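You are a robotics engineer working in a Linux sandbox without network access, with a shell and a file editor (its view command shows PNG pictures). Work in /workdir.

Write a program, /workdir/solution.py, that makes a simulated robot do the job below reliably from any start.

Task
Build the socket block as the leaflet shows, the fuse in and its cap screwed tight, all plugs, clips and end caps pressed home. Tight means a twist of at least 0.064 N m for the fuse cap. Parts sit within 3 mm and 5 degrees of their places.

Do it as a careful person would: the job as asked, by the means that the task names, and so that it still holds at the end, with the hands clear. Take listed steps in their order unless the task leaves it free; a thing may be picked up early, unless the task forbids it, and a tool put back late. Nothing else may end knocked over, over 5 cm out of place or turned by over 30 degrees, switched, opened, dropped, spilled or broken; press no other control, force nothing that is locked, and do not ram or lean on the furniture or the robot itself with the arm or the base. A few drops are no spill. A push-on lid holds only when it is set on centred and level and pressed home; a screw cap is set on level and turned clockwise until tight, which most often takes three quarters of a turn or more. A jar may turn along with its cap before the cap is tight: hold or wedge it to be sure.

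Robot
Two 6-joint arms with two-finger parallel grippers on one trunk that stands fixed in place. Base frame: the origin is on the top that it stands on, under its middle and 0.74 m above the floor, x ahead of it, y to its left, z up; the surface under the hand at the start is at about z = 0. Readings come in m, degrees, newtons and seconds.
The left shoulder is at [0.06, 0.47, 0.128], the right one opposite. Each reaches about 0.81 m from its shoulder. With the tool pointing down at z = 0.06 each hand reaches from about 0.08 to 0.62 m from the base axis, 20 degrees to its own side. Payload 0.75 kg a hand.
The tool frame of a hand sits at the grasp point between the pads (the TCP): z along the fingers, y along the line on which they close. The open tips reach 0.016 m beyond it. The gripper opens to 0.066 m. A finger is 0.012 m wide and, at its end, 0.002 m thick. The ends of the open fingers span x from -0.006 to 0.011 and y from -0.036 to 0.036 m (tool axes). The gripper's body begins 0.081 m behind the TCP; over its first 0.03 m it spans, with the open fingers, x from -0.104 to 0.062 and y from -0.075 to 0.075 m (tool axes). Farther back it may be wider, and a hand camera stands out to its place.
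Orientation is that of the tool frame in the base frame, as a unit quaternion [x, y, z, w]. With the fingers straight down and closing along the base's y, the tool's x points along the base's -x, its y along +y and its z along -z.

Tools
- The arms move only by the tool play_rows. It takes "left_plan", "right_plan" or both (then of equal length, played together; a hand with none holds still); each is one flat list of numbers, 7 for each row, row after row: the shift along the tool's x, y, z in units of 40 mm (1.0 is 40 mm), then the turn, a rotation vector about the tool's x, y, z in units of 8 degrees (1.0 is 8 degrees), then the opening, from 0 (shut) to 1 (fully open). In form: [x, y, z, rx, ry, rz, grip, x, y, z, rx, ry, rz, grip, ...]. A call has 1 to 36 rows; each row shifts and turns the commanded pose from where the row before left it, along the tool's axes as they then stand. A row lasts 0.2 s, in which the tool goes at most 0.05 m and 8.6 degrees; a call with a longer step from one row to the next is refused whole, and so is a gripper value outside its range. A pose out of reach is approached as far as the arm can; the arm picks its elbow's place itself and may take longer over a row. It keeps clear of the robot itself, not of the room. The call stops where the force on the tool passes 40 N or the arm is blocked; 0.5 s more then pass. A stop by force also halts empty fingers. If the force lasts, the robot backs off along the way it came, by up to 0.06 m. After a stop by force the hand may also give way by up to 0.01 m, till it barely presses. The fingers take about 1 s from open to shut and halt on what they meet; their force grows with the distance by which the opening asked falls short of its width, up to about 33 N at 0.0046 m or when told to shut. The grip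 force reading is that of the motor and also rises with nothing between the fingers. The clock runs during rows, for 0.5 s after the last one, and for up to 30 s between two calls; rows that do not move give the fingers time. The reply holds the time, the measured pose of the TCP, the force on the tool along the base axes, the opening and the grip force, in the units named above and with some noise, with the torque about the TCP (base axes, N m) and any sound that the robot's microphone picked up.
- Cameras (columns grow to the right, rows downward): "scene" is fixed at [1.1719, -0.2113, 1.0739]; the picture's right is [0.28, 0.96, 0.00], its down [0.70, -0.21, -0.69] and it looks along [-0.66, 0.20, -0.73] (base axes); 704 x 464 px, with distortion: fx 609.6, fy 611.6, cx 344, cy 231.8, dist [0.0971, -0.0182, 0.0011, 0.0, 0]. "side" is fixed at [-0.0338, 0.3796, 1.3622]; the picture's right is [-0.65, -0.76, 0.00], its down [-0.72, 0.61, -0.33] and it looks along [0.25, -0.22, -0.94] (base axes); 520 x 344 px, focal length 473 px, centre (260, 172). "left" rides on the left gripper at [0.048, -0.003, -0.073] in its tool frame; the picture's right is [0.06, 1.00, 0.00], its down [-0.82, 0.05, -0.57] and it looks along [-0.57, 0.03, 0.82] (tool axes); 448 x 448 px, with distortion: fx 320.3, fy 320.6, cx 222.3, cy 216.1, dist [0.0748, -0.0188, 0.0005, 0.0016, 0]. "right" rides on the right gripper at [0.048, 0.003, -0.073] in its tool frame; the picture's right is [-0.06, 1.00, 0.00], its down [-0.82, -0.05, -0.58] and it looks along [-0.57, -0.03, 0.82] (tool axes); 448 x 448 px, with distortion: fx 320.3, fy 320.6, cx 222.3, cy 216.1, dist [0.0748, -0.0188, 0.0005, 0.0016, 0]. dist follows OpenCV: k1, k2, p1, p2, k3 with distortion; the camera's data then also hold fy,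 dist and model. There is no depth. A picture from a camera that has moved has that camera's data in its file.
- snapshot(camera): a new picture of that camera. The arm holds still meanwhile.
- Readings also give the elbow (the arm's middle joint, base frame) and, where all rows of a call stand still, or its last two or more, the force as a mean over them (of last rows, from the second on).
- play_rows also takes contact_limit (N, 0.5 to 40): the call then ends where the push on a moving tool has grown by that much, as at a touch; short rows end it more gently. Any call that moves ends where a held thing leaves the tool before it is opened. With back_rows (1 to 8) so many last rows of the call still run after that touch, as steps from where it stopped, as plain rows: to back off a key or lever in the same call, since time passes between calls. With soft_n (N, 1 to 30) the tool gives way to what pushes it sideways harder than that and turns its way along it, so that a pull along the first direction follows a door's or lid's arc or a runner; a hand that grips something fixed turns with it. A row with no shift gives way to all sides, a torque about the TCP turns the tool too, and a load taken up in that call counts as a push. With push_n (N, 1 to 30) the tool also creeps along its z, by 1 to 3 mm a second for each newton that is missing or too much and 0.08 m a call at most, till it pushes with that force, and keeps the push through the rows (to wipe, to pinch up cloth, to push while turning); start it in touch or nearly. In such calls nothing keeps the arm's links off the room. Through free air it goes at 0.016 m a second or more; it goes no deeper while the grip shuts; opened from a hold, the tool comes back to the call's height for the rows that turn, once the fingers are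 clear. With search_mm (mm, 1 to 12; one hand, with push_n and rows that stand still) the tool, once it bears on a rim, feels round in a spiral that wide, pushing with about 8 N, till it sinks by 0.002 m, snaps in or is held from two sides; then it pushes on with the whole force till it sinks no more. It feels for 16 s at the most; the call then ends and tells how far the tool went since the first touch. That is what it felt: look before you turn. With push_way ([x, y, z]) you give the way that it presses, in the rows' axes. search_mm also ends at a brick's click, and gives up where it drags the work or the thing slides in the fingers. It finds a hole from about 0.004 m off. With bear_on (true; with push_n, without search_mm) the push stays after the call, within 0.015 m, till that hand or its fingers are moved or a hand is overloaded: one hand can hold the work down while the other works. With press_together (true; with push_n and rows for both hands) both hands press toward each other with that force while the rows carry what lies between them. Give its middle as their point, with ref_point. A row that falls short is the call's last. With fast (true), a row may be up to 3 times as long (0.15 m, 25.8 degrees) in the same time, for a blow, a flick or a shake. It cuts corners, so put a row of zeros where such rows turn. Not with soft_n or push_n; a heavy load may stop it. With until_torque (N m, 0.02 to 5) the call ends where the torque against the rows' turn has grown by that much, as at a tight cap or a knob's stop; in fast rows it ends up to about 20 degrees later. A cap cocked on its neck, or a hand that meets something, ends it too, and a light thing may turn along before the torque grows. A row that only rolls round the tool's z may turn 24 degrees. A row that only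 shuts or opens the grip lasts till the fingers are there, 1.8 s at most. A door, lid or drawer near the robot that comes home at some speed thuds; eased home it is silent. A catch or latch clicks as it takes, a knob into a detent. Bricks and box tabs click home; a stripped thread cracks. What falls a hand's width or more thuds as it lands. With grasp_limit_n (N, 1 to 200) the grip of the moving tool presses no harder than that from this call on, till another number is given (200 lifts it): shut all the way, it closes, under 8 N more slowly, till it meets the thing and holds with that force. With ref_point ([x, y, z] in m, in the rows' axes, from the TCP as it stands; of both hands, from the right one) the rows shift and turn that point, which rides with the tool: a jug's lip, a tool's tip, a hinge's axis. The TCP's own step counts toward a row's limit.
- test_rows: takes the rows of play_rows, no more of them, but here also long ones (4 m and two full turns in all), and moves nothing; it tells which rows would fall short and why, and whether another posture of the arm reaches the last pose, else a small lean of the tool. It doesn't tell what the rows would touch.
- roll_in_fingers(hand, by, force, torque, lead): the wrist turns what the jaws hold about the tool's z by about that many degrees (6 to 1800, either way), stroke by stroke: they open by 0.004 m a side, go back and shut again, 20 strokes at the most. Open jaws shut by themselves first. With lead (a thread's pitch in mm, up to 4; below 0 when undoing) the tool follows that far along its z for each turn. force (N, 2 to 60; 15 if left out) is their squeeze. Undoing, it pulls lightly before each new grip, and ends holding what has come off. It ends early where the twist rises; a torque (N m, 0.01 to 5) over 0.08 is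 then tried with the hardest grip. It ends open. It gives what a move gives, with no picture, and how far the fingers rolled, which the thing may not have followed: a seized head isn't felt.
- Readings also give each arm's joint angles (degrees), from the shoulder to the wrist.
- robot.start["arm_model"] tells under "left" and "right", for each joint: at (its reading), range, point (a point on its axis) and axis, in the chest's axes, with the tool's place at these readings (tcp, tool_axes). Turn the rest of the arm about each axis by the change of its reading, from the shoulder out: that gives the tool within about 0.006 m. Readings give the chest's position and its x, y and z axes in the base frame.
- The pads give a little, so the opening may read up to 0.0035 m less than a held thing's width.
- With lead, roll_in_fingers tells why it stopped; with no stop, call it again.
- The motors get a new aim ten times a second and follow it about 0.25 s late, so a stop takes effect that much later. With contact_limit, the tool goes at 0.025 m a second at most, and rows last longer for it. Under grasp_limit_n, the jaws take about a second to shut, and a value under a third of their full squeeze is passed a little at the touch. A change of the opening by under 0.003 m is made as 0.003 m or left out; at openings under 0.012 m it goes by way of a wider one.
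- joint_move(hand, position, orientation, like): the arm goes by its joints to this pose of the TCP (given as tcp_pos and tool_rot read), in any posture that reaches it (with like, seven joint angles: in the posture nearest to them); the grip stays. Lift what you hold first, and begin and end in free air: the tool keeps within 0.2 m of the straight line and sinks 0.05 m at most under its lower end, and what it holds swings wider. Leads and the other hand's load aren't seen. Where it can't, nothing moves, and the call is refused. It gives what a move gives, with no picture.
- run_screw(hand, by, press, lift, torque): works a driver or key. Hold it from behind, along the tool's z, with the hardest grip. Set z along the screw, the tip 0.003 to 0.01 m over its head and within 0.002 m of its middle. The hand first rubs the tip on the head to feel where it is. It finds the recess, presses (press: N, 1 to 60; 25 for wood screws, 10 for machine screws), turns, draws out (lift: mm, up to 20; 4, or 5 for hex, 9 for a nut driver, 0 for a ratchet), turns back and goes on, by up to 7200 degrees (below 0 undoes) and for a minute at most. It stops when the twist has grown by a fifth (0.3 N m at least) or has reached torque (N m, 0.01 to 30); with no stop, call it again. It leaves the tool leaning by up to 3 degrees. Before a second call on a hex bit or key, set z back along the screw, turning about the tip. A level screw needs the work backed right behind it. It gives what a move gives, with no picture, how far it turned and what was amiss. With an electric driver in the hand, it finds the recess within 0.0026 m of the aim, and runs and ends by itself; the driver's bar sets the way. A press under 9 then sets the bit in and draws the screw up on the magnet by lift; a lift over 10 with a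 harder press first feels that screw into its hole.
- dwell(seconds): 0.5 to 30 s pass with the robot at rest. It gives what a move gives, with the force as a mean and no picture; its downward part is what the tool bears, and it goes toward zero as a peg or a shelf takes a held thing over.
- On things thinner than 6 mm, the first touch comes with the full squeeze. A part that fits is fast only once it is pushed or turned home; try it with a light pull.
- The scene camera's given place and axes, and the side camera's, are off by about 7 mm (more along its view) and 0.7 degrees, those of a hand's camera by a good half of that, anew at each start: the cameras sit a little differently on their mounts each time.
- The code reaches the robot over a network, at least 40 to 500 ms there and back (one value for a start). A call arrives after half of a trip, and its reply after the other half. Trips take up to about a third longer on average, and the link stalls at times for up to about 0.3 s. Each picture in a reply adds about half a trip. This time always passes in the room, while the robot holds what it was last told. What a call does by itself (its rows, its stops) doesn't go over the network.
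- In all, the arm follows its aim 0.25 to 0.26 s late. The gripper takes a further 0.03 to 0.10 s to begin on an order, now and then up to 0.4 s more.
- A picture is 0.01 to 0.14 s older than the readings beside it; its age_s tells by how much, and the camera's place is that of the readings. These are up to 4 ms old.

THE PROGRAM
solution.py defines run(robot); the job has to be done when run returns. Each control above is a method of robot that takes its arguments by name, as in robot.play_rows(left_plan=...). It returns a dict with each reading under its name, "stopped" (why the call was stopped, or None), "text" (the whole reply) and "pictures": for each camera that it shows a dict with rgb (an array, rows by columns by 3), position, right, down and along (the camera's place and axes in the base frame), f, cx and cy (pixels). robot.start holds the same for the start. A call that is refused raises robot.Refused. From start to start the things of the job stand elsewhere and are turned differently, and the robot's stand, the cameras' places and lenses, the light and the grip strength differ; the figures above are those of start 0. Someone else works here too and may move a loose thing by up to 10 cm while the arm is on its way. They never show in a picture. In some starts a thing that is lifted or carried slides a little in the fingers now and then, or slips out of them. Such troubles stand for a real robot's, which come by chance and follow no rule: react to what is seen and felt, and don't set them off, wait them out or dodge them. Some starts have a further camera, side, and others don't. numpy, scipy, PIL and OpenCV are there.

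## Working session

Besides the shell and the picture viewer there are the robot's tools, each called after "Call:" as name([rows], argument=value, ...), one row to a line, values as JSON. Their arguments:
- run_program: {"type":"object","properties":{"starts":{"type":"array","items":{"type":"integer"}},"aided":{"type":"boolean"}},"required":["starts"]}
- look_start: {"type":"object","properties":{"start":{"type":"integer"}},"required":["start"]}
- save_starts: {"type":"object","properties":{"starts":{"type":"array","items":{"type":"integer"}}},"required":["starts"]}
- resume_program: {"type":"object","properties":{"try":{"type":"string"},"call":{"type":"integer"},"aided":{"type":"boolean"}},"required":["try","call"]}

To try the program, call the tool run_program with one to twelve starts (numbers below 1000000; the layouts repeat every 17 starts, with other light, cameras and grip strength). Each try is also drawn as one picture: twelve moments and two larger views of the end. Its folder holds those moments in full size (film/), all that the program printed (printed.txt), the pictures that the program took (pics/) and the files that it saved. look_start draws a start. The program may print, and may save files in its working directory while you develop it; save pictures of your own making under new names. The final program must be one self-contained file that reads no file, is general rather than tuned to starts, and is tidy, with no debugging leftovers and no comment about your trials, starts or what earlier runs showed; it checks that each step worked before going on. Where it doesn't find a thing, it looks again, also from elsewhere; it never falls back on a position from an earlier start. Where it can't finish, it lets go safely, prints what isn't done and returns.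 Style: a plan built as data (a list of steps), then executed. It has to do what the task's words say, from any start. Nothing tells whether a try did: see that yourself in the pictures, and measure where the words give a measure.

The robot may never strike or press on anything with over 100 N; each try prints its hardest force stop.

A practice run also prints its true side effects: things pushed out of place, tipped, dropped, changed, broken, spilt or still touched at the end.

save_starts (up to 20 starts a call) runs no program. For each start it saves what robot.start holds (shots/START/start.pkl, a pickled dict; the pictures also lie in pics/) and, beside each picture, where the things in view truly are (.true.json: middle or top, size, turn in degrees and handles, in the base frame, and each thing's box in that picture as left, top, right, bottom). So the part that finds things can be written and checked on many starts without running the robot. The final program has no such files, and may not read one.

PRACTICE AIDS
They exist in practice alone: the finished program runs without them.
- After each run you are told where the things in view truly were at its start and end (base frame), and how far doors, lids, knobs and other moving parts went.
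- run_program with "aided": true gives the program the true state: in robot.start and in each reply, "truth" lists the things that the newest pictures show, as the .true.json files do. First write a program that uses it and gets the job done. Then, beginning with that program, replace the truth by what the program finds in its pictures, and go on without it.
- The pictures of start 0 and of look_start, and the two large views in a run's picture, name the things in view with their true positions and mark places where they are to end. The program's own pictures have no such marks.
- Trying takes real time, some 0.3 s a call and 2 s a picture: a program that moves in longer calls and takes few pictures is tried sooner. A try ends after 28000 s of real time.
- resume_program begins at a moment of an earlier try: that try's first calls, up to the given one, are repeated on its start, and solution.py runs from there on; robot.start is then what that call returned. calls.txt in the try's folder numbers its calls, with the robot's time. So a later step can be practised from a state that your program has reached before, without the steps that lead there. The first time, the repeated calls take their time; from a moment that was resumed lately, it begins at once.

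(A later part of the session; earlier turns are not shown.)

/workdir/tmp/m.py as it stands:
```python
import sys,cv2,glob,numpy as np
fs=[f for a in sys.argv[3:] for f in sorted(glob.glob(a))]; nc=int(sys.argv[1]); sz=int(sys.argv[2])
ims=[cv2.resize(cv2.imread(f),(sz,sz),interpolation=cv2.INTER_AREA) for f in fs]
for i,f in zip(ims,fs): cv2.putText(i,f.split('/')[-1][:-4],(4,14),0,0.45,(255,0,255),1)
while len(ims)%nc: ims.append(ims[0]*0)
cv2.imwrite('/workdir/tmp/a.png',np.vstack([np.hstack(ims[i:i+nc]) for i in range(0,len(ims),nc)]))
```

```bash
cd /workdir; cat src/d_view.py src/e_calib.py; grep -n "^def \|^class \|    def " src/a_geom.py src/b_shape.py; cat tmp/dev.py tmp/x_b.py tmp/ld.py
```

```text
# ---------------------------------------------------------------- pictures and fitting

class View:
    """One picture, its lens, and the best estimate of its camera's pose."""

    def __init__(self, picture):
        self.image = cv2.GaussianBlur(np.asarray(picture["rgb"]).astype(np.float32), (0, 0), 0.6)
        self.height, self.width = self.image.shape[:2]
        self.f = np.array([picture["f"], picture.get("fy", picture["f"])], float)
        self.centre = np.array([picture["cx"], picture["cy"]], float)
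        self.dist = np.array(picture.get("dist", np.zeros(5)), float)
        u, _, vt = np.linalg.svd(np.c_[picture["right"], picture["down"], picture["along"]])
        self.read = pose(u @ vt, 1000 * np.array(picture["position"], float))
        self.pose = self.read
        self.free = np.zeros((self.height, self.width), np.uint8)
        self.free[3:-3, 3:-3] = 1
        self.cache, self.blockers = {}, []

    def project(self, points, camera=None):
        """Pixels and depths of points."""
        camera = self.pose if camera is None else camera
        local = (points - camera[:3, 3]) @ camera[:3, :3]
        depth = np.maximum(local[..., 2], 1.0)
        x, y = local[..., 0] / depth, local[..., 1] / depth
        k1, k2, p1, p2 = self.dist[:4]
        r2 = np.minimum(x * x + y * y, 1.5)
        k = 1 + r2 * (k1 + k2 * r2)
        xy = np.clip(x * y, -1, 1)
        u = x * k + 2 * p1 * xy + p2 * (r2 + 2 * np.minimum(x * x, 1.5))
        v = y * k + 2 * p2 * xy + p1 * (r2 + 2 * np.minimum(y * y, 1.5))
        return np.stack([u, v], -1) * self.f + self.centre, depth

    def rays(self, pixels):
        K = np.array([[self.f[0], 0, self.centre[0]], [0, self.f[1], self.centre[1]], [0, 0, 1]])
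        flat = cv2.undistortPoints(np.asarray(pixels, float).reshape(-1, 1, 2), K, self.dist)[:, 0]
        return np.c_[flat, np.ones(len(flat))] @ self.pose[:3, :3].T

    def at_height(self, pixels, z):
        d = self.rays(pixels)
        return self.pose[:3, 3] + d * ((z - self.pose[2, 3]) / np.minimum(d[:, 2], -1e-3))[:, None]

    def shows(self, pixels):
        """Which pixels lie in the picture and clear of the fingers."""
        u = np.clip(np.round(pixels[..., 0]), 0, self.width - 1).astype(int)
        v = np.clip(np.round(pixels[..., 1]), 0, self.height - 1).astype(int)
        return self.free[v, u] > 0

    def mask_fingers(self, mount, width):
        outline = np.array([(8, 0, 16), (8, 2, 16), (13.6, 14, -12), (15, 80, -12), (-40, 80, -50), (-27.5, 7, -55), (-1.9, 0, 16)])
        for side in (-1, 1):
            points = (outline + (0, width / 2, 0)) * (1, side, 1)
            dense = np.concatenate([np.linspace(a, b, 8) for a, b in zip(points, np.roll(points, -1, 0))])
            polygon = np.round(self.project(dense, mount)[0]).astype(np.int32)
            cv2.fillPoly(self.free, [polygon], 0)
            cv2.polylines(self.free, [polygon], True, 0, 7)

    def sample(self, pixels, image=None):
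        pixels = np.asarray(pixels, np.float32)
        flat = pixels.reshape(-1, 2)
        rows = -(-len(flat) // 512)
        padded = np.zeros((rows * 512, 2), np.float32)
        padded[:len(flat)] = flat
        out = cv2.remap(self.image if image is None else image, padded.reshape(rows, 512, 2), None,
                        cv2.INTER_LINEAR, borderMode=cv2.BORDER_REPLICATE)
        return out.reshape(rows * 512, -1)[:len(flat)].reshape(pixels.shape[:-1] + out.shape[2:])


class Trace:
    """The edge points of one body that a view should show, and the picture's edges that go with them."""

    def __init__(self, view, camera, shape, T, blockers=()):
        eye = camera[:3, 3]
        local, weight, outward = shape.facing(apply(inv(T), eye))
        points = apply(T, local)
        pixels, depth = view.project(points, camera)
        keep = np.flatnonzero((weight > 0) & (depth > 20) & view.shows(pixels))
        keep = keep[~hidden(points[keep], eye, [(shape, T), *blockers, *view.blockers])]
        along = view.project(points[keep] + 0.1 * shape.t[keep] @ T[:3, :3].T, camera)[0] - pixels[keep]
        size = np.linalg.norm(along, axis=1) * 10 * shape.length[keep]
        self.view, self.index, self.local, self.pixels = view, keep, local[keep], pixels[keep]
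        self.along = unit(along)
        self.normal = self.along[:, ::-1] * (1, -1)
        self.weight = weight[keep] * np.minimum(size / 5, 1.5)
        outer = view.project(points[keep] + 0.1 * outward[keep] @ T[:3, :3].T, camera)[0] - self.pixels
        self.outline = outward[keep].any(1)
        self.normal[(outer * self.normal).sum(1) < 0] *= -1
        self.offset = self.strength = np.zeros(len(keep))

    def search(self, span):
        """Finds the likeliest edge within span pixels along each point's normal."""
        if not len(self.index):
            return self
        steps = np.arange(-span - 2, span + 3, dtype=float)
        line = self.pixels[:, None, :] + steps[None, :, None] * self.normal[:, None, :]
        taps = line[:, :, None, :] + np.array([-1.6, 0, 1.6])[:, None] * self.along[:, None, None, :]
        profile = self.view.sample(taps).mean(2)
        slope = np.linalg.norm(profile[:, 2:] - profile[:, :-2], axis=2)
        contrast = slope / (profile[:, 1:-1].mean(2) + 60) * self.view.shows(line[:, 1:-1])
        mid, before, after = slope[:, 1:-1], slope[:, :-2], slope[:, 2:]
        peak = (mid >= before) & (mid > after) & (contrast[:, 1:-1] > 0.03)
        merit = np.minimum(contrast[:, 1:-1], 0.3) ** 0.6 * np.exp(-0.5 * (steps[2:-2] / (0.6 * span)) ** 2) * peak
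        rows, best = np.arange(len(merit)), merit.argmax(1)
        a, b, c = before[rows, best], mid[rows, best], after[rows, best]
        self.offset = steps[2:-2][best] + np.clip(0.5 * (a - c) / np.minimum(a - 2 * b + c, -1e-6), -0.5, 0.5)
        self.strength = np.clip(contrast[rows, best + 1] / 0.12, 0, 1) * peak[rows, best]
        return self

    def equations(self, camera, T):
        """Misses in pixels, and their change with a step of the body and with one of the camera."""
        points = apply(T, self.local)
        pixels, depth = self.view.project(points, camera)
        miss = ((pixels - self.pixels) * self.normal).sum(1) - self.offset
        flat = (pixels - self.view.centre) / self.view.f
        g = np.c_[self.normal, -(self.normal * flat).sum(1)] * (self.view.f[0] / depth)[:, None] @ camera[:3, :3].T
        by_body = np.c_[g, np.radians(np.cross(points - T[:3, 3], g))]
        by_camera = -np.c_[g, np.radians(np.cross(points - camera[:3, 3], g))]
        return miss, by_body, by_camera

    def support(self, tolerance=1.2):
        """The length of edge that the picture confirms, in points of weight one."""
        return float((self.weight * np.minimum(1, 2 * self.strength) * np.exp(-0.5 * (self.offset / tolerance) ** 2)).sum())


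def spread(*sigmas):
    return np.diag(np.square(np.array(sigmas, float)))


def carried(cov, source, target):
    """The covariance of a step about the point source, as one about the point target."""
    M = np.eye(6)
    M[:3, 3:] = np.radians(np.cross(np.eye(3), target - source)).T
    return M @ cov @ M.T


class Node:
    """A pose that a fit may change: it starts at its prior, and without a covariance it is fixed."""

    def __init__(self, T, cov=None, prior=None):
        self.T, self.cov = T, cov
        self.prior = T if prior is None else prior
        self.info = None if cov is None else np.linalg.inv(cov)
        self.support = self.expected = 0.0

    @property
    def share(self):
        return self.support / max(self.expected, 1.0)


def fit(terms, spans=(8, 5, 3, 2), blockers=()):
    """Lays the edges of bodies on those in pictures. A term is (view, camera node, shape, body node)."""
    nodes = list({id(n): n for term in terms for n in (term[1], term[3]) if n.info is not None}.values())
    slot = {id(n): slice(6 * i, 6 * i + 6) for i, n in enumerate(nodes)}
    H = np.eye(6 * len(nodes))
    for span in (*spans, None):
        traces = []
        for view, camera, shape, body in terms:
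            others = [(s, b.T) for v, _, s, b in terms if v is view and s is not shape]
            traces.append(Trace(view, camera.T, shape, body.T, [*others, *blockers]).search(span or 3))
        for scale in (0.7, 0.4, 0.3) if span and nodes else ():
            H, b = np.zeros_like(H), np.zeros(len(H))
            for node in nodes:
                s = slot[id(node)]
                H[s, s] += node.info
                b[s] += node.info @ gap(node.prior, node.T)
            for trace, (_, camera, _, body) in zip(traces, terms):
                miss, by_body, by_camera = trace.equations(camera.T, body.T)
                w = trace.weight * trace.strength / (1 + (miss / (scale * span)) ** 2) ** 2 / (0.6 + 0.1 * span * span)
                moving = [(slot[id(n)], J) for n, J in ((body, by_body), (camera, by_camera)) if id(n) in slot]
                for s, J in moving:
                    b[s] -= J.T @ (w * miss)
                    for s2, J2 in moving:
                        H[s, s2] += (J.T * w) @ J2
            step = np.linalg.solve(H, b)
            for node in nodes:
                node.T = moved(node.T, step[slot[id(node)]])
    cov = np.linalg.inv(H)
    for node in {id(n): n for term in terms for n in (term[1], term[3])}.values():
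        mine = [t for t, term in zip(traces, terms) if node is term[1] or node is term[3]]
        node.support, node.expected = sum(t.support() for t in mine), sum(t.weight.sum() for t in mine)
        if id(node) in slot:
            node.cov = cov[slot[id(node)], slot[id(node)]]
    return traces


def edge_maps(view):
    """Edge contrast of the picture in eight directions, widened for a coarse search."""
    if "edges" not in view.cache:
        image = cv2.GaussianBlur(view.image, (0, 0), 0.8)
        gx, gy = cv2.Sobel(image, -1, 1, 0) / 4, cv2.Sobel(image, -1, 0, 1) / 4
        xx, xy, yy = (gx * gx).sum(2), (gx * gy).sum(2), (gy * gy).sum(2)
        contrast = np.minimum(np.sqrt(xx + yy) / (image.mean(2) + 60), 0.2) / 0.2
        direction = np.arctan2(2 * xy, xx - yy)
        maps = []
        for k in range(8):
            layer = contrast * np.maximum(np.cos(direction - k * np.pi / 4), 0) ** 3 * view.free
            layer = cv2.GaussianBlur(cv2.dilate(layer.astype(np.float32), np.ones((3, 3))), (0, 0), 1.2)
            maps.append(layer - 0.7 * cv2.blur(layer, (25, 25)))
        view.cache["edges"] = np.array(maps) * view.free
    return view.cache["edges"]


def best_shifts(view, traces, radius, count=1):
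    """The shifts in pixels that best lay the traces on the picture's edges, as (merit, shift)."""
    pixels, normal, weight = (np.concatenate([getattr(t, k) for t in traces]) for k in ("pixels", "normal", "weight"))
    if weight.sum() < 5:
        return []
    maps = np.pad(edge_maps(view), ((0, 0), (radius, radius), (radius, radius)))
    layer = np.round(np.arctan2(normal[:, 1], normal[:, 0]) * 8 / np.pi).astype(int) % 8
    total = np.zeros((2 * radius + 1, 2 * radius + 1), np.float32)
    for (u, v), k, w in zip(np.round(pixels).astype(int), layer, weight):
        total += w * maps[k, v:v + 2 * radius + 1, u:u + 2 * radius + 1]
    out = []
    for _ in range(count):
        v, u = np.unravel_index(total.argmax(), total.shape)
        out.append((float(total[v, u] / weight.sum()), np.array([u - radius, v - radius], float)))
        cv2.circle(total, (int(u), int(v)), 6, -1e3, -1)
    return out


def find_camera(view, camera, cov, bodies, blockers=()):
    """The camera's pose from fixed bodies, searched widely round a guess."""
    guesses = []
    for roll, lift in itertools.product((-5, -2.5, 0, 2.5, 5), (-12, 0, 12)):
        trial = shift(z=lift) @ camera @ turn(EZ, roll)
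        traces = [Trace(view, trial, s, T, [b for b in [*bodies, *blockers] if b[0] is not s]) for s, T in bodies]
        for merit, (du, dv) in best_shifts(view, traces, 60, 2):
            guesses.append((merit, trial @ pose(rotv(np.degrees([dv, -du, 0]) / (1.15 * view.f[0])))))
    best = Node(camera, cov)
    for _, guess in sorted(guesses, key=lambda g: -g[0])[:5]:
        node = Node(guess, cov, camera)
        fit([(view, node, s, Node(T)) for s, T in bodies], (10, 7, 5, 3), blockers)
        if node.support > best.support:
            best = node
    return best


# ---------------------------------------------------------------- calibration

class Trouble(Exception):
    """A step did not go as planned."""


class Calibration:
    """A Kalman filter for the gap between what the arms read and where the cameras see them.

    Each arm has joint offsets, the give of its joints under load, a step of its tool and a step of its base.
    """
    SIGMAS = np.array([2.5] * 6 + [0, 0.1, 0.1, 0.3, 0.3, 0] + [1, 1, 1, 0.4, 0.4, 0.4] + [1.5, 1.5, 1.5, 0.3, 0.3, 0.3])
    NOISE = spread(0.25, 0.25, 0.25, 0.07, 0.07, 0.07)

    def __init__(self, base):
        self.base = base
        self.state = np.zeros((2, len(self.SIGMAS)))
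        self.forget()

    def forget(self):
        """Keeps the estimate as a first guess, but no longer trusts it."""
        self.cov = np.diag(np.tile(self.SIGMAS, 2) ** 2)
        self.loosen(12, 1.0, 1.0)

    def loosen(self, slide, twist, height=0.0):
        """Allows for a move of the board."""
        n = len(self.SIGMAS)
        common = np.zeros((2 * n, 6))
        common[n - 6:n] = common[-6:] = np.eye(6)
        self.cov += common @ spread(slide, slide, height, 0, 0, twist) @ common.T

    def frames(self, x):
        return pose(rotv(x[21:]), x[18:21]) @ self.base, pose(rotv(x[15:18]), x[12:15])

    def place(self, arm, q, x=None):
        """Where the tool truly is at these joint readings."""
        x = self.state[arm.index] if x is None else x
        base, tool = self.frames(x)
        return base @ arm.chain.forward(q + x[:6] + x[6:12] * arm.chain.loads(q))[0] @ tool

    def solve(self, arm, T):
        """The joint readings at which the tool truly is at T."""
        x = self.state[arm.index]
        base, tool = self.frames(x)
        q = arm.chain.inverse(inv(base) @ T @ inv(tool)) - x[:6]
        return q - x[6:12] * arm.chain.loads(q - x[6:12] * arm.chain.loads(q))

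    def camera(self, arm, q):
        """The camera's expected pose as a node, and how that changes with the state."""
        x = self.state[arm.index]
        T = self.place(arm, q) @ arm.mount
        H = np.zeros((6,) + self.state.shape)
        for k, step in enumerate(0.01 * np.eye(len(x))):
            H[:, arm.index, k] = 100 * gap(self.place(arm, q, x + step) @ arm.mount, T)
        H = H.reshape(6, -1)
        return Node(T, H @ self.cov @ H.T + self.NOISE), H

    def learn(self, node, H):
        """Takes in a camera's node after it was fitted to its picture."""
        gain = self.cov @ H.T @ node.info
        self.state += (gain @ gap(node.T, node.prior)).reshape(self.state.shape)
        self.cov -= gain @ (inv(node.info) - node.cov) @ gain.T


def finger_edges(side):
    edges = Shape(1.0)
    outline = [(13.6, 14 * side, -12), (8, 2 * side, 16)], [(8, 0, 16), (-1.9, 0, 16)], [(-1.9, 0, 16), (-20.3, 5.05 * side, -35)]
    for a, b in outline:
        edges.edge(a, b, EX - EZ)
    return edges.done()


def find_mount(view, given, width):
    """The hand camera's true place on its gripper, from the outline of the open fingers."""
    fingers = [(finger_edges(side), Node(shift(0, side * width / 2))) for side in (-1, 1)]
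    cov = spread(4, 3, 5, 0.25, 0.25, 0.25)
    dark = copy.copy(view)
    lit = np.repeat(view.image.max(2)[:, :, None] > 82, 3, 2)
    dark.image = cv2.GaussianBlur(200 * lit.astype(np.float32), (0, 0), 1.0)
    tries = [Node(shift(*offset) @ given, cov, given) for offset in itertools.product((-4, 0, 4), repeat=3)]
    for node in tries:
        fit([(dark, node, *finger) for finger in fingers], (20, 14, 10, 7, 4))
    node = Node(max(tries, key=lambda n: n.support).T, cov, given)
    fit([(view, node, *finger) for finger in fingers], (4, 3, 2, 2))
    return node


def find_base(view):
    """The base frame's pose in the board's frame, from the scene camera's picture."""
    guesses = []
    for x, y, yaw in itertools.product(range(250, 400, 45), range(-120, 200, 40), (-6, -3, 0, 3, 6)):
        camera = inv(shift(x, y) @ turn(EZ, yaw)) @ view.read
        traces = [Trace(view, camera, shape, np.eye(4)) for shape in (BOARD, RAIL)]
        for merit, offset in best_shifts(view, traces, 16):
            view.pose = camera
            middle = view.project(np.zeros((1, 3)))[0]
            guesses.append((merit, shift(*-view.at_height(middle + offset, 0)[0]) @ camera))
    tries = []
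    for _, camera in sorted(guesses, key=lambda g: -g[0])[:8]:
        cov = carried(spread(20, 20, 1, 0.1, 0.1, 3), np.zeros(3), camera[:3, 3]) + spread(8, 8, 8, 0.7, 0.7, 0.7)
        tries.append(Node(camera, cov))
        fit([(view, tries[-1], shape, Node(np.eye(4))) for shape in (BOARD, RAIL)], (8, 6, 4, 3, 2))
    view.pose = max(tries, key=lambda n: n.support).T
    board = view.read @ inv(view.pose)
    x, y, _ = board[:3, 3]
    return inv(shift(x, y) @ turn(EZ, heading(board[:3, 0])))
src/a_geom.py:24:def rot(axis, degrees):
src/a_geom.py:28:def rotv(vector):
src/a_geom.py:33:def logv(R):
src/a_geom.py:37:def unit(v):
src/a_geom.py:41:def norm(v):
src/a_geom.py:45:def pose(R=None, p=(0, 0, 0)):
src/a_geom.py:53:def shift(x=0.0, y=0.0, z=0.0):
src/a_geom.py:57:def turn(axis, degrees):
src/a_geom.py:61:def inv(T):
src/a_geom.py:65:def apply(T, points):
src/a_geom.py:71:def moved(T, step):
src/a_geom.py:77:def gap(A, B):
src/a_geom.py:82:def axes(z, y):
src/a_geom.py:89:def wrap(degrees, period=360.0):
src/a_geom.py:93:def heading(v):
src/a_geom.py:97:def angle_between(a, b):
src/a_geom.py:104:def spins(axis, degrees):
src/a_geom.py:114:def between(A, B, share):
src/a_geom.py:118:class Chain:
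src/a_geom.py:126:    def __init__(self, model, chest):
src/a_geom.py:137:    def forward(self, q):
src/a_geom.py:150:    def inverse(self, T):
src/a_geom.py:164:    def jacobian(self, q):
src/a_geom.py:169:    def loads(self, q):
src/b_shape.py:5:def corners(lo, hi):
src/b_shape.py:9:class Solid:
src/b_shape.py:12:    def __init__(self, points, planes=None):
src/b_shape.py:17:    def at(self, T):
src/b_shape.py:20:    def skin(self, spacing):
src/b_shape.py:30:def clearance(points, solids, cap=25.0, table=True):
src/b_shape.py:49:class Shape:
src/b_shape.py:52:    def __init__(self, spacing=2.0):
src/b_shape.py:58:    def count(self, length):
src/b_shape.py:61:    def edge(self, a, b, n1, n2=None, radius=0.0, weight=1.0):
src/b_shape.py:70:    def block(self, lo, hi, inset=0.3):
src/b_shape.py:75:    def box(self, lo, hi, radius=0.0, weight=1.0, foot=1.0):
src/b_shape.py:89:    def rect(self, x0, x1, y0, y1, z, weight=1.0):
src/b_shape.py:95:    def circle(self, x, y, z, radius, face=EZ, rim=False, weight=1.0):
src/b_shape.py:103:    def rod(self, x, y, z0, z1, radius, weight=1.0, ends=(1.0, 1.0)):
src/b_shape.py:113:    def done(self):
src/b_shape.py:122:    def facing(self, eye):
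src/b_shape.py:136:    def entry(self, points, eye):
src/b_shape.py:145:def hidden(points, eye, bodies):
# ---- development helpers (not part of the final program)
import pickle,time,os,sys,io
np.set_printoptions(precision=2,suppress=True,linewidth=170)
LOG=open('log.txt','w'); CALLS=[0]; TRACE=[]
def log(*a): print(f'[{CALLS[0]}]',*a,file=LOG,flush=True)
class Spy:
    def __init__(s,r): s.r=r; s.start=r.start; s.Refused=r.Refused
    def __getattr__(s,n):
        f=getattr(s.r,n)
        def g(**k):
            CALLS[0]+=1; out=f(**k); s.last=out
            return out
        return g
_take=Arm.take
def take(self,reply):
    _take(self,reply)
    TRACE.append(dict(call=CALLS[0],hand=self.hand,q=self.q,t=reply['time'],F=reply[self.hand+'_ft_force'],M=reply[self.hand+'_moment'],w=self.width,g=reply[self.hand+'_gripper_force'],stopped=reply.get('stopped')))
Arm.take=take
_send=Arm.send
def send(self,commands,**k):
    out=_send(self,commands,**k); TRACE[-1]['cmd']=self.chain.inverse(self.command); return out
Arm.send=send
class P(pickle.Pickler):
    def persistent_id(s,o):
        if isinstance(o,Spy): return 'robot'
        if isinstance(o,Kind): return [k for k,v in KINDS.items() if v is o][0]
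    def reducer_override(s,o):
        if isinstance(o,type) and globals().get(o.__name__) is o and o.__module__==Arm.__module__: return eval,('__import__("builtins").GL["%s"]'%o.__name__,)
        return NotImplemented
import builtins; builtins.GL=globals()
def save(obj,name):
    with open(name+'.pkl','wb') as f: P(f).dump((CALLS[0],obj))
    log('saved',name)
def load(path,robot):
    u=pickle.Unpickler(open(path,'rb')); u.persistent_load=lambda i: robot if i=='robot' else KINDS[i]
    CALLS[0],obj=u.load(); return obj
NAMES=['red outlet','charger module','data module','outlet tester','switch module','white outlet','grey outlet','plug timer','end cap','end cap','phone charger','teal stick','pink stick','purple stick','white stick','clip','clip','fuse cap']

N=[0]
def note(**k): TRACE[-1].update(k)
def shots(name,views,bodies=()):
    for view in views:
        im=cv2.resize(np.uint8(255*(np.clip(view.image,0,255)/255)**0.7)[:,:,::-1],None,fx=1.5,fy=1.5)
        for sh,T in bodies:
            for p in Trace(view,view.pose,sh,T).pixels: cv2.circle(im,tuple(int(x) for x in np.round(((p+0.5)*1.5-0.5)*4)),4,(0,255,0),-1,cv2.LINE_AA,2)
        cv2.imwrite(f'v{CALLS[0]:04d}_{N[0]%10}_{name}.jpg',im); N[0]+=1
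Sighting.__repr__=lambda s:f'<fill {s.fill:.2f} edges {s.edges:.2f}/{s.node.expected:.0f} q {s.quality:.2f} lead {getattr(s,"lead",0):.0f}>'
Node.__repr__=lambda s:f'<cam {s.share:.2f}/{s.expected:.0f} {"ok" if getattr(s,"trusted",0) else "UNTRUSTED"} {getattr(s,"surprise",0):.1f}>'
def guarded(f):
    def run(robot):
        import traceback
        try: f(Spy(robot))
        except BaseException: log(traceback.format_exc()); raise
        finally: pickle.dump(TRACE,open('trace.pkl','wb')); log('end; robot time',TRACE[-1]['t'] if TRACE else 0,'cpu',round(time.process_time()))
    return run
FIRST,LAST=0,99
@guarded
def run(robot):
    global TIGHT
    job=Job(robot); job.parts=[Part(n) for n in NAMES]
    TIGHT=4.0 if job.calibration.base[1,3]<-60 else 0.0
    log('TIGHT',TIGHT,job.calibration.base[:3,3])
    job.find_loose()
    f=Part('fuse'); f.T=shift(60,-375,28); job.parts.append(f)
    for p in job.parts: log('found',p.name,None if p.T is None else p.T[:3,3])
    save(job,'s_')
    for k,step in enumerate(PLAN[:LAST]):
        log('=== step',k,step.part,'t',TRACE[-1]['t'],time.strftime('%H:%M:%S'))
        try: ok=job.perform(step)
        except Exception:
            import traceback; log(traceback.format_exc()); ok=False
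        save(job,f's{k}')
        if not ok:
            log('FAILED',step.part)
            if step.action=='slide': break
            try:
                job.recover()
                for a in job.arms:
                    if a.held:
                        part=a.held; job.travel(a,job.rest(a)); a.follow(a.line(shift(z=70-a.tool[2,3])@a.tool)); a.grip(66); a.held=None; part.T=None; part.placed=True; a.follow(a.line(shift(z=100)@a.tool))
            except Exception:
                import traceback; log(traceback.format_exc()); break
    for a in job.arms: job.park(a)
import sys,types,builtins,pickle,glob,os
os.chdir('/workdir')
exec(open('/workdir/tmp/lib.py').read())
builtins.GL=globals()
def load(path):
    u=pickle.Unpickler(open(path,'rb')); u.persistent_load=lambda i: None if i=='robot' else KINDS[i]
    return u.load()[1]
```

```bash
cd /workdir; cat tmp/s.sh; W=200 tmp/s.sh 021_start0 800 960 | cut -c1-900 | tail -60
```

```text
#!/bin/bash
# s.sh RUN : key lines ; s.sh RUN a b : all lines between calls a and b
f=/workdir/runs/$1/log.txt
if [ -z "$2" ]; then grep -aE "TROUBLE|FAILED|RESULT|STOPPED|Error|end;" $f | sed -E 's/ +/ /g; s/\[ /[/g' | cut -c1-${W:-130}
else awk -v a=$2 -v b=$3 '{n=substr($1,2)+0; if ($1 ~ /^\[[0-9]+\]$/) on=(n>=a && n<=b); if (on) print}' $f | grep -av "^\[[0-9]*\] saved" | sed -E 's/ +/ /g; s/\[ /[/g; s/\[(-?[0-9]+, )+-?[0-9]+\] //' | cut -c1-${W:-170}; fi
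[875] plan fuse cap 4.3 [('pick', 'right', 1), ('put', 'right', 0), ('pick', 'left', 0), ('fit', 'left', 0)]
[877] before grasp fuse cap [-0.18 0.02 0.06 0.15 -0.39 -0.04] <fill 0.50 edges 0.92/51 q 2.33 lead 0> <cam 0.96/51 ok 0.9>
[879] at grasp fuse cap [0.2 -0.66 -0.67 0.11 -0.19 0.29] sweep 7.0 width 35.1
[880] closed 19.3 of 20.9 [0.72 -0.54 3.78 0.04 0.05 0.25]
[882] inspect 1 fuse cap [1.03 -0.04 0.44 0.09 -0.54 -0. ] share 0.97 of 48 width 19.3 <cam 0.95/17 UNTRUSTED 0.2>
[882] plan fuse cap 16.7 [('pass', 'right', 49), ('pass', 'left', 52), ('put', 'right', 0), ('pick', 'left', 0), ('fit', 'left', 0)]
[884] inspect 1 fuse cap [0.96 -0.09 0.84 0.16 -0.24 -0. ] share 0.97 of 50 width 19.3 <cam 0.00/0 UNTRUSTED 0.0>
[886] hand over fuse cap [-0.75 -0.07 -0.38 -0.09 0.24 -0.34] share 0.89 of 55 <cam 0.82/232 ok 1.6> [0.88, 0.89, 0.57, 0.52, 0.61]
[889] at grasp fuse cap [0.12 -0.03 -0.32 0.17 0.26 0.48] sweep 4.5 width 29.8
[890] closed 19.7 of 20.9 [-0.28 0.37 0.08 0.17 0.26 0.48]
[894] inspect 1 fuse cap [-0.67 0.03 -0.74 0.04 -0. -0. ] share 0.94 of 72 width 19.7 <cam 0.85/209 ok 0.6>
[894] plan fuse cap 8.4 [('put', 'left', 0), ('pick', 'right', 0), ('pass', 'right', 52), ('fit', 'left', 0)]
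[896] inspect 1 fuse cap [-0.63 0.08 -0.75 0.05 -0.15 -0. ] share 0.94 of 72 width 19.7 <cam 0.62/195 ok 0.7>
[901] lowered fuse cap [-0.53 0.32 -0.26 -0.04 0.11 -0.23]
[907] confirm fuse cap [0.29 -0.65 1.29 -0.35 -0.45 7.71] <fill 0.16 edges 0.92/109 q 2.00 lead 53>
[907] plan fuse cap 6.3 [('pick', 'right', 1), ('pass', 'right', 50), ('fit', 'left', 0)]
[910] before grasp fuse cap [-0.09 0.03 -0.13 0.04 0.14 -0. ] <fill 0.26 edges 0.94/75 q 2.14 lead 0> <cam 0.53/311 ok 0.7>
[915] at grasp fuse cap [-0.89 0.39 0.53 0.29 -0.06 0.24] sweep 7.0 width 35.5
[916] closed 19.7 of 20.9 [-0.79 0.19 0.53 0.29 -0.06 0.24]
[918] inspect 1 fuse cap [0.32 -0.08 0.34 -0.15 -0.21 -0. ] share 0.93 of 78 width 19.7 <cam 0.50/251 ok 0.5>
[918] plan fuse cap 6.1 [('pass', 'right', 47), ('fit', 'left', 0)]
[920] inspect 1 fuse cap [0.47 -0.14 0.49 -0.06 -0.22 -0. ] share 0.94 of 78 width 19.7 <cam 0.00/0 UNTRUSTED 0.0>
[922] hand over fuse cap [-0.71 0.32 -0.75 -0.09 -0.12 0.08] share 0.79 of 39 <cam 0.87/124 ok 1.6> [0.79, 0.44, 0.71, 0.68, 0.71]
[925] at grasp fuse cap [0.51 -0.45 -0.39 -0.09 -0.27 -0.14] sweep 4.5 width 29.8
[926] closed 19.7 of 20.9 [0.16 0.65 -0.29 0.19 -0.22 -0.17]
[930] inspect 1 fuse cap [-2.09 0.03 -1.29 -0.05 -0.36 -0. ] share 0.94 of 41 width 19.7 <cam 0.91/231 ok 1.1>
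[930] plan fuse cap 0.0 [('fit', 'left', 1)]
[934] inspect 2 fuse cap [-1.77 0.04 -1.72 -0.06 -0.37 -0. ] share 0.77 of 63 width 19.7 <cam 0.77/290 ok 1.3> <cam 0.93/167 ok 1.0>
[934] measure switch module [-0.21 0.33 -0.33 0.03 0.07 -0.75] <fill 0.48 edges 0.79/240 q 2.05 lead 0> at [-0.37 126.07 38.23] -90.1 rail [-0.53 0.68 -0.15]
[940] set on 0 [-1. 0. 2.81 0.04 0.03 -0.16] snap
[941] set on 2 [-1. -0.01 2.7 -0.12 0.04 -0.16] snap
[942] set on 4 [-1. -0.11 2.7 -0.12 0.04 0.08] snap
[943] set on 6 [-1. -0.12 2.7 -0.28 0.04 0.08] snap
[945] inspect 2 fuse cap [-0.13 -0.16 -0.09 0.02 0.84 0. ] share 0.80 of 55 width 19.7 <cam 0.79/271 ok 1.2> <cam 0.92/139 ok 0.4>
[945] seen [0.45 0.25 2.73 0.77 -0.14 0.19]
[946] rolled [-1.39 0.32 2.98 0.37 0.19 -0.65] eft_ft_force: [-0.4, -1.7, 0.6]
left_moment: [0.14, 0.14, -0.02]
left_width: 0.0199
left_gripper_force: 17.1
left_joint angles: [52.9, 14.6, 0.0, 99.8, -1.7, 64.1, -40.3]
left_elbow: [0.1399, 0.364, 0.4033]
right_tcp_pos: [0.3073, 0.0184, 0.2031]
right_tool_rot: [0.679, -0.665, -0.22, -0.218]
right_ft_force: [-3.1, -4.6, -0.9]
right_moment: [-0.01, -0.07, -0.01]
right_width: 0.0277
right_gripper_force: 0.1
right_joint angles: [56.1, 17.8, 0.0, 78.2, 24.1, 55.6, -43.9]
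right_elbow: [0.1431, -0.347, 0.3949]
chest position: [0.0001, -0.0002, 0.128]
chest axes: [[1.0, 0.0, 0.0], [0.0, 1.0, 0.0], [0.0, 0.0, 1.0]]
fingers rolled: 0.0
strokes: 1
stopped: it has come off its thread and is still held
[953] measure fuse cap [1.14 0.16 -0.17 -1.09 -1.72 -0. ] <fill -0.96 edges 0.80/77 q 0.64 lead 0> at [-0.98 116.5 71.34] -0.7 rail [-0.36 0.78 -0.16]
[953] RESULT fuse cap [-1.45 0.41 3.23 1.24 0.19 -0.63]
[953] === step 10 clip t 1577.0 19:02:01
[958] confirm clip [-0.08 -0.02 -0. -0.01 0. 0.23] <fill 0.59 edges 0.91/139 q 2.40 lead 15>
[958] plan clip 6.8 [('pick', 'right', 0), ('pass', 'right', 42), ('fit', 'left', 0)]
[960] before grasp clip [0.04 -0. -0.26 -0.36 0.06 -0.09] <fill 0.62 edges 0.92/96 q 2.47 lead 0> <cam 0.98/110 ok 1.6>
```

```bash
cd /workdir; W=220 tmp/s.sh 021_start10 640 745 | grep -av "^left_\|^right_\|^chest" | cut -c1-220; grep -n "roll_in" runs/021_start0/calls.txt runs/021_start10/calls.txt | cut -c1-600; ls runs/021_start10 | head -30
```

```text
[647] confirm fuse [12.06 48.99 31.69 11.53 -36.57 168.71] <fill 0.79 edges 0.34/83 q 1.47 lead 100>
[649] confirm fuse [6.92 77.37 19.47 -58.07 -49.56 125.16] <fill 0.85 edges 0.65/45 q 2.16 lead 100>
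[649] plan fuse 3.3 [('pick', 'left', 43), ('fit', 'left', 0)]
[652] before grasp fuse [-0.09 -0.12 0.03 -0.02 -0.04 0.13] <fill 0.00 edges 0.18/21 q 0.36 lead 0> <cam 0.91/301 ok 0.4>
[652] TROUBLE the fuse is no longer where it was
[657] measure switch module [-0.04 -0.14 0.29 -0.04 -0.01 0.01] <fill 0.55 edges 0.78/249 q 2.11 lead 0> at [0.27 126.51 38.11] -90.0 rail [-0.3 0.63 -0.07]
[661] confirm fuse [-14.13 51.76 -41.59 20.52 21.93 -135.04] <fill 0.23 edges 0.86/13 q 1.95 lead 100>
[661] plan fuse inf []
[661] TROUBLE no way to take the fuse to its place
[665] measure switch module [0.09 -0.04 0.23 -0.06 -0.01 0.07] <fill 0.54 edges 0.78/244 q 2.10 lead 0> at [0.39 126.42 38.34] -89.9 rail [-0.28 0.68 -0.05]
[669] confirm fuse [9.51 30.32 25.65 31.15 -18.8 -5.57] <fill 0.51 edges 0.85/30 q 2.20 lead 100>
[669] plan fuse inf []
[669] TROUBLE no way to take the fuse to its place
[673] measure switch module [-0.04 -0.06 0.06 -0.04 -0.04 -0.11] <fill 0.59 edges 0.79/243 q 2.18 lead 0> at [0.29 126.39 38.4 ] -90.0 rail [-0.25 0.66 -0.06]
[677] confirm fuse [0.76 -0.44 2.02 1.26 -0.01 0.01] <fill 0.27 edges 0.87/28 q 2.01 lead 100>
[677] plan fuse inf []
[677] TROUBLE no way to take the fuse to its place
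[677] FAILED fuse
[677] === step 9 fuse cap t 1282.7 18:59:15
[681] measure switch module [0.08 0.02 0.03 -0.05 -0.05 0.14] <fill 0.56 edges 0.78/244 q 2.13 lead 0> at [0.39 126.41 38.44] -89.9 rail [-0.14 0.66 -0. ]
[686] confirm fuse cap [-0.18 -0.06 0.1 -78.41 -64.1 67.4 ] <fill 0.49 edges 0.91/77 q 2.30 lead 7>
[688] confirm fuse cap [-0.15 -0.11 -0.09 -75.89 -64.52 70.3 ] <fill 0.46 edges 0.88/113 q 2.23 lead 13>
[688] plan fuse cap 4.3 [('pick', 'right', 1), ('put', 'right', 0), ('pick', 'left', 0), ('fit', 'left', 0)]
[690] before grasp fuse cap [-0.19 0.16 -0.05 -0.31 -0.25 -0.02] <fill 0.38 edges 0.87/52 q 2.12 lead 0> <cam 0.93/47 ok 0.4>
[692] at grasp fuse cap [0.17 0.07 0.62 -0.12 -0.27 -0.02] sweep 7.0 width 35.0
[693] closed 19.8 of 20.9 [0.14 0.7 2.24 0.21 0.07 -0.04]
[695] inspect 1 fuse cap [0.11 -0.09 1.15 0.07 1.6 -0. ] share 0.99 of 47 width 19.8 <cam 0.85/43 ok 0.4>
[695] plan fuse cap 4.9 [('put', 'right', 0), ('pick', 'left', 0), ('fit', 'left', 0)]
[697] inspect 1 fuse cap [0.37 -0.11 0.69 -0.1 0.03 -0. ] share 0.92 of 47 width 19.8 <cam 0.58/185 ok 1.4>
[702] lowered fuse cap [0.32 0.65 0.9 0.03 -0.02 0.11]
[709] confirm fuse cap [-0.67 0.03 0.01 -0. 0. -4.05] <fill 0.32 edges 0.86/73 q 2.05 lead 10>
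[709] plan fuse cap 0.5 [('pick', 'left', 0), ('fit', 'left', 0)]
[711] before grasp fuse cap [-0.09 -0.48 0.24 -0.17 -0.29 0. ] <fill 0.34 edges 0.83/52 q 2.00 lead 0> <cam 0.60/308 ok 1.5>
[715] at grasp fuse cap [0.62 -0.33 -0.04 -0.1 -0.06 0.43] sweep 7.0 width 35.3
[716] closed 19.5 of 20.9 [0.42 -0.04 -0.52 -0.16 -0.16 0.42]
[718] inspect 1 fuse cap [0.12 0.01 0.04 -0.02 -0.54 -0. ] share 0.94 of 44 width 19.5 <cam 0.49/238 ok 0.9>
[718] plan fuse cap 0.0 [('fit', 'left', 0)]
[722] inspect 2 fuse cap [-0.07 0.11 0.42 0.06 2.23 -0. ] share 0.89 of 57 width 19.5 <cam 0.72/280 ok 1.2> <cam 0.87/196 ok 0.6>
[722] measure switch module [0.5 0.11 0.26 0.1 0.12 -0.04] <fill 0.18 edges 0.71/209 q 1.59 lead 0> at [0.28 126.6 38.69] -89.9 rail [0.04 0.58 -0.2 ]
[725] set on 0 [0.34 -0.74 1.31 0.03 -0.13 -0.03] snappopsnapsnap
[726] set on 2 [0.4 -0.71 1.17 -0.19 -0.01 -0.04] snappopsnapsnap
[727] set on 4 [0.3 -0.66 1.11 -0.19 -0.24 -0.16] snappopsnapsnap
[728] set on 6 [0.3 -0.66 1.11 -0.19 -0.24 -0.16] snappopsnapsnap
[730] inspect 2 fuse cap [-0.27 -0.11 0.02 0.02 1.79 -0. ] share 0.81 of 59 width 19.5 <cam 0.71/287 ok 1.4> <cam 0.87/177 ok 0.4>
[730] seen [0.34 -0.65 1.11 -0.18 1.6 -0.14]
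[731] rolled [-4.5 2.72 1.89 -4.62 -1. 159.96] ce: [-1.5, 0.0, 0.3]
heard: pop
fingers rolled: 259.0
strokes: 3
stopped: it has come off its thread and is still held
[739] measure fuse cap [-1. -1.43 2.1 0.45 1.1 0.01] <fill -0.84 edges 0.76/78 q 0.68 lead 0> at [0.51 116.46 72.81] -109.9 rail [-0.44 0.78 0.05]
[739] RESULT fuse cap [0.34 1.6 1.99 -7.2 -0.53 159.86]
[739] === step 10 clip t 1427.8 19:00:13
[744] confirm clip [0.04 -0.14 0. -0. 0. 0.18] <fill 0.57 edges 0.88/143 q 2.34 lead 16>
[744] plan clip 7.1 [('pick', 'right', 0), ('pass', 'right', 42), ('fit', 'left', 0)]
runs/021_start0/calls.txt:946:946 1558.9 s roll_in_fingers
runs/021_start10/calls.txt:731:731 1405.8 s roll_in_fingers
calls.txt
film
film.png
log.txt
pics
printed.txt
s0.pkl
s1.pkl
s10.pkl
s11.pkl
s12.pkl
s13.pkl
s14.pkl
s15.pkl
s16.pkl
s2.pkl
s3.pkl
s4.pkl
s5.pkl
s6.pkl
s7.pkl
s8.pkl
s9.pkl
s_.pkl
solution.py
trace.pkl
v0051_0_confirm.jpg
v0051_1_confirm.jpg
v0053_2_before.jpg
v0061_3_inspect.jpg
```

```bash
cd /workdir; cat tmp/tr.py; python3 tmp/tr.py 021_start10 724 734; python3 tmp/tr.py 021_start0 940 948; grep -a -A28 "^\[731\] rolled" runs/021_start10/log.txt | cut -c1-200; sed -n 725,735p runs/021_start10/calls.txt;  sed -n 943,948p runs/021_start0/calls.txt
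```

```text
import pickle,sys,numpy as np
np.set_printoptions(precision=2,suppress=True,linewidth=200)
T=pickle.load(open(f'/workdir/runs/{sys.argv[1]}/trace.pkl','rb')); a,b=int(sys.argv[2]),int(sys.argv[3])
for r in T:
    if a<=r['call']<=b: print(r['call'],r['hand'][0],r['t'],'q',r['q'],'cmd-q',r['cmd']-r['q'] if 'cmd' in r else '','F',r['F'],'w',round(r['w'],1),r['g'],(r['stopped'] or '')[:60])
724 l 1373.3 q [-50.06 -65.92  88.34  -1.84  66.73 -52.89] cmd-q [ 0.15 -0.21 -0.56  0.3   0.42  0.2 ] F [-0.9, 1.0, -1.1] w 19.5 33.3 
725 l 1374.7 q [-50.11 -65.01  89.14  -1.77  64.95 -53.16] cmd-q [ 0.3   0.71  0.14 -0.01  0.15 -0.  ] F [1.6, -2.5, 7.4] w 19.5 33.0 
726 l 1375.4 q [-49.98 -65.06  89.23  -2.03  64.8  -52.92] cmd-q [ 0.21 -0.04  0.19  0.25  0.31  0.08] F [5.9, -7.7, 9.8] w 19.5 33.0 
727 l 1376.2 q [-50.07 -65.16  89.4   -1.83  64.59 -52.97] cmd-q [ 0.23  0.6   0.16  0.37  0.6  -0.18] F [5.9, -7.3, 11.7] w 19.5 32.6 
728 l 1377.0 q [-50.07 -65.16  89.4   -1.83  64.59 -52.97] cmd-q [ 0.28  1.39 -0.13  0.23  0.86 -0.12] F [1.8, -3.0, 14.9] w 19.5 32.5 
731 l 1405.8 q [-50.27 -64.73  88.57  -2.43  66.94 146.91] cmd-q  F [-1.5, 0.0, 0.3] w 19.8 13.1 it has come off its thread and is still held
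732 l 1407.2 q [-50.27 -67.7   83.63  -2.21  75.1  147.58] cmd-q [-0.2  -1.2  -0.48 -0.35 -0.13 -0.58] F [-0.6, 1.5, -6.5] w 19.8 0.0 
733 r 1410.4 q [ 21.57 -87.78  79.9    0.59  97.89  -0.83] cmd-q [ 0.66 -1.02  0.38 -1.26  0.3   0.86] F [9.3, 4.2, 4.8] w 28.7 0.1 
734 l 1411.2 q [-50.31 -67.67  83.26  -2.28  75.52 147.3 ] cmd-q  F [-1.3, 0.3, 2.9] w 19.8 0.0 
940 l 1553.3 q [-52.82 -64.32  88.77   1.65  63.64  39.8 ] cmd-q [-0.27  1.49  0.62  0.2  -1.13 -0.67] F [-0.9, 1.3, 11.9] w 19.7 33.1 
941 l 1554.1 q [-52.77 -64.38  88.89   1.53  63.45  39.9 ] cmd-q [-0.18  1.74  0.64  0.25 -0.92 -0.63] F [1.1, -3.7, 18.2] w 19.7 33.0 
942 l 1554.8 q [-52.78 -64.37  88.87   1.54  63.47  39.64] cmd-q [-0.21  1.9   0.5   0.27 -0.91 -0.51] F [-2.2, 0.7, 15.9] w 19.7 33.1 
943 l 1555.6 q [-52.73 -64.44  88.98   1.42  63.3   39.74] cmd-q [-0.25  2.15  0.62  0.32 -0.73 -0.12] F [-0.5, 0.5, 16.3] w 19.7 32.9 
946 l 1558.9 q [-52.87 -64.2   88.58   1.72  64.07  40.21] cmd-q  F [-0.4, -1.7, 0.6] w 19.9 17.1 it has come off its thread and is still held
947 l 1560.3 q [-52.82 -67.56  83.94   1.55  71.71  40.36] cmd-q [-0.1  -1.06 -0.76  0.14  0.52 -0.1 ] F [-0.1, -0.3, -6.0] w 19.9 0.0 
948 r 1563.0 q [ 21.63 -87.9   79.82   0.39  97.66  -0.46] cmd-q [ 0.74 -0.78  0.19 -0.95  0.65  1.08] F [6.7, 3.8, 4.1] w 27.7 0.0 
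[731] rolled [ -4.5    2.72   1.89  -4.62  -1.   159.96] ce: [-1.5, 0.0, 0.3]
left_moment: [-0.38, -0.11, 0.03]
left_width: 0.0198
left_gripper_force: 13.1
left_joint angles: [50.2, 14.0, 0.0, 99.8, 2.5, 66.9, -147.0]
left_elbow: [0.143, 0.3699, 0.4049]
right_tcp_pos: [0.3635, 0.0227, 0.2153]
right_tool_rot: [0.788, -0.527, -0.264, -0.179]
right_ft_force: [-1.8, -1.9, -0.1]
right_moment: [-0.03, 0.0, -0.01]
right_width: 0.0287
right_gripper_force: 0.0
right_joint angles: [47.5, 34.3, 0.0, 49.6, 33.6, 80.0, -66.1]
right_elbow: [0.2071, -0.309, 0.3421]
chest position: [-0.0001, -0.0, 0.128]
chest axes: [[1.0, 0.0, 0.0], [0.0, 1.0, 0.0], [0.0, 0.0, 1.0]]
heard: pop
fingers rolled: 259.0
strokes: 3
stopped: it has come off its thread and is still held
[739] measure fuse cap [-1.   -1.43  2.1   0.45  1.1   0.01] <fill -0.84 edges 0.76/78 q 0.68 lead 0> at [  0.51 116.46  72.81] -109.9 rail [-0.44  0.78  0.05]
[739] RESULT fuse cap [  0.34   1.6    1.99  -7.2   -0.53 159.86]
[739] saved s9
[739] === step 10 clip t 1427.8 19:00:13
[744] confirm clip [ 0.04 -0.14  0.   -0.    0.    0.18] <fill 0.57 edges 0.88/143 q 2.34 lead 16>
[744] plan clip 7.1 [('pick', 'right', 0), ('pass', 'right', 42), ('fit', 'left', 0)]
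[746] before grasp clip [ 0.11 -0.08 -0.25 -0.18  0.02  0.01] <fill 0.66 edges 0.90/99 q 2.47 lead 0> <cam 0.94/47 ok 0.9>
[749] at grasp clip [ 0.76 -0.31 -0.18 -0.12  0.14  0.13] sweep 7.0 width 35.6
[750] closed 21.1 of 22.0 [ 1.2  -0.53  0.62 -0.12  0.13 -0.29]
725 1374.7 s play_rows
726 1375.4 s play_rows
727 1376.2 s play_rows
728 1377.0 s play_rows
729 1377.0 s snapshot
730 1377.2 s snapshot
731 1405.8 s roll_in_fingers
732 1407.2 s play_rows
733 1410.4 s play_rows
734 1411.2 s joint_move
735 1419.0 s play_rows
943 1555.6 s play_rows
944 1555.6 s snapshot
945 1555.8 s snapshot
946 1558.9 s roll_in_fingers
947 1560.3 s play_rows
948 1563.0 s play_rows
```

```bash
cd /workdir; ls runs/021_start10/v07[23]* runs/021_start0/v09[345]*; python3 tmp/m.py 3 560 runs/021_start10/v0730* runs/021_start10/v0739* runs/021_start0/v0953*
```

```text
runs/021_start0/v0930_5_inspect.jpg
runs/021_start0/v0934_6_inspect.jpg
runs/021_start0/v0934_7_inspect.jpg
runs/021_start0/v0934_8_measure.jpg
runs/021_start0/v0934_9_measure.jpg
runs/021_start0/v0945_0_inspect.jpg
runs/021_start0/v0945_1_inspect.jpg
runs/021_start0/v0953_2_measure.jpg
runs/021_start0/v0953_3_measure.jpg
runs/021_start0/v0958_4_confirm.jpg
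runs/021_start0/v0958_5_confirm.jpg
runs/021_start10/v0722_3_inspect.jpg
runs/021_start10/v0722_4_inspect.jpg
runs/021_start10/v0722_5_measure.jpg
runs/021_start10/v0722_6_measure.jpg
runs/021_start10/v0730_7_inspect.jpg
runs/021_start10/v0730_8_inspect.jpg
runs/021_start10/v0739_0_measure.jpg
runs/021_start10/v0739_9_measure.jpg
```

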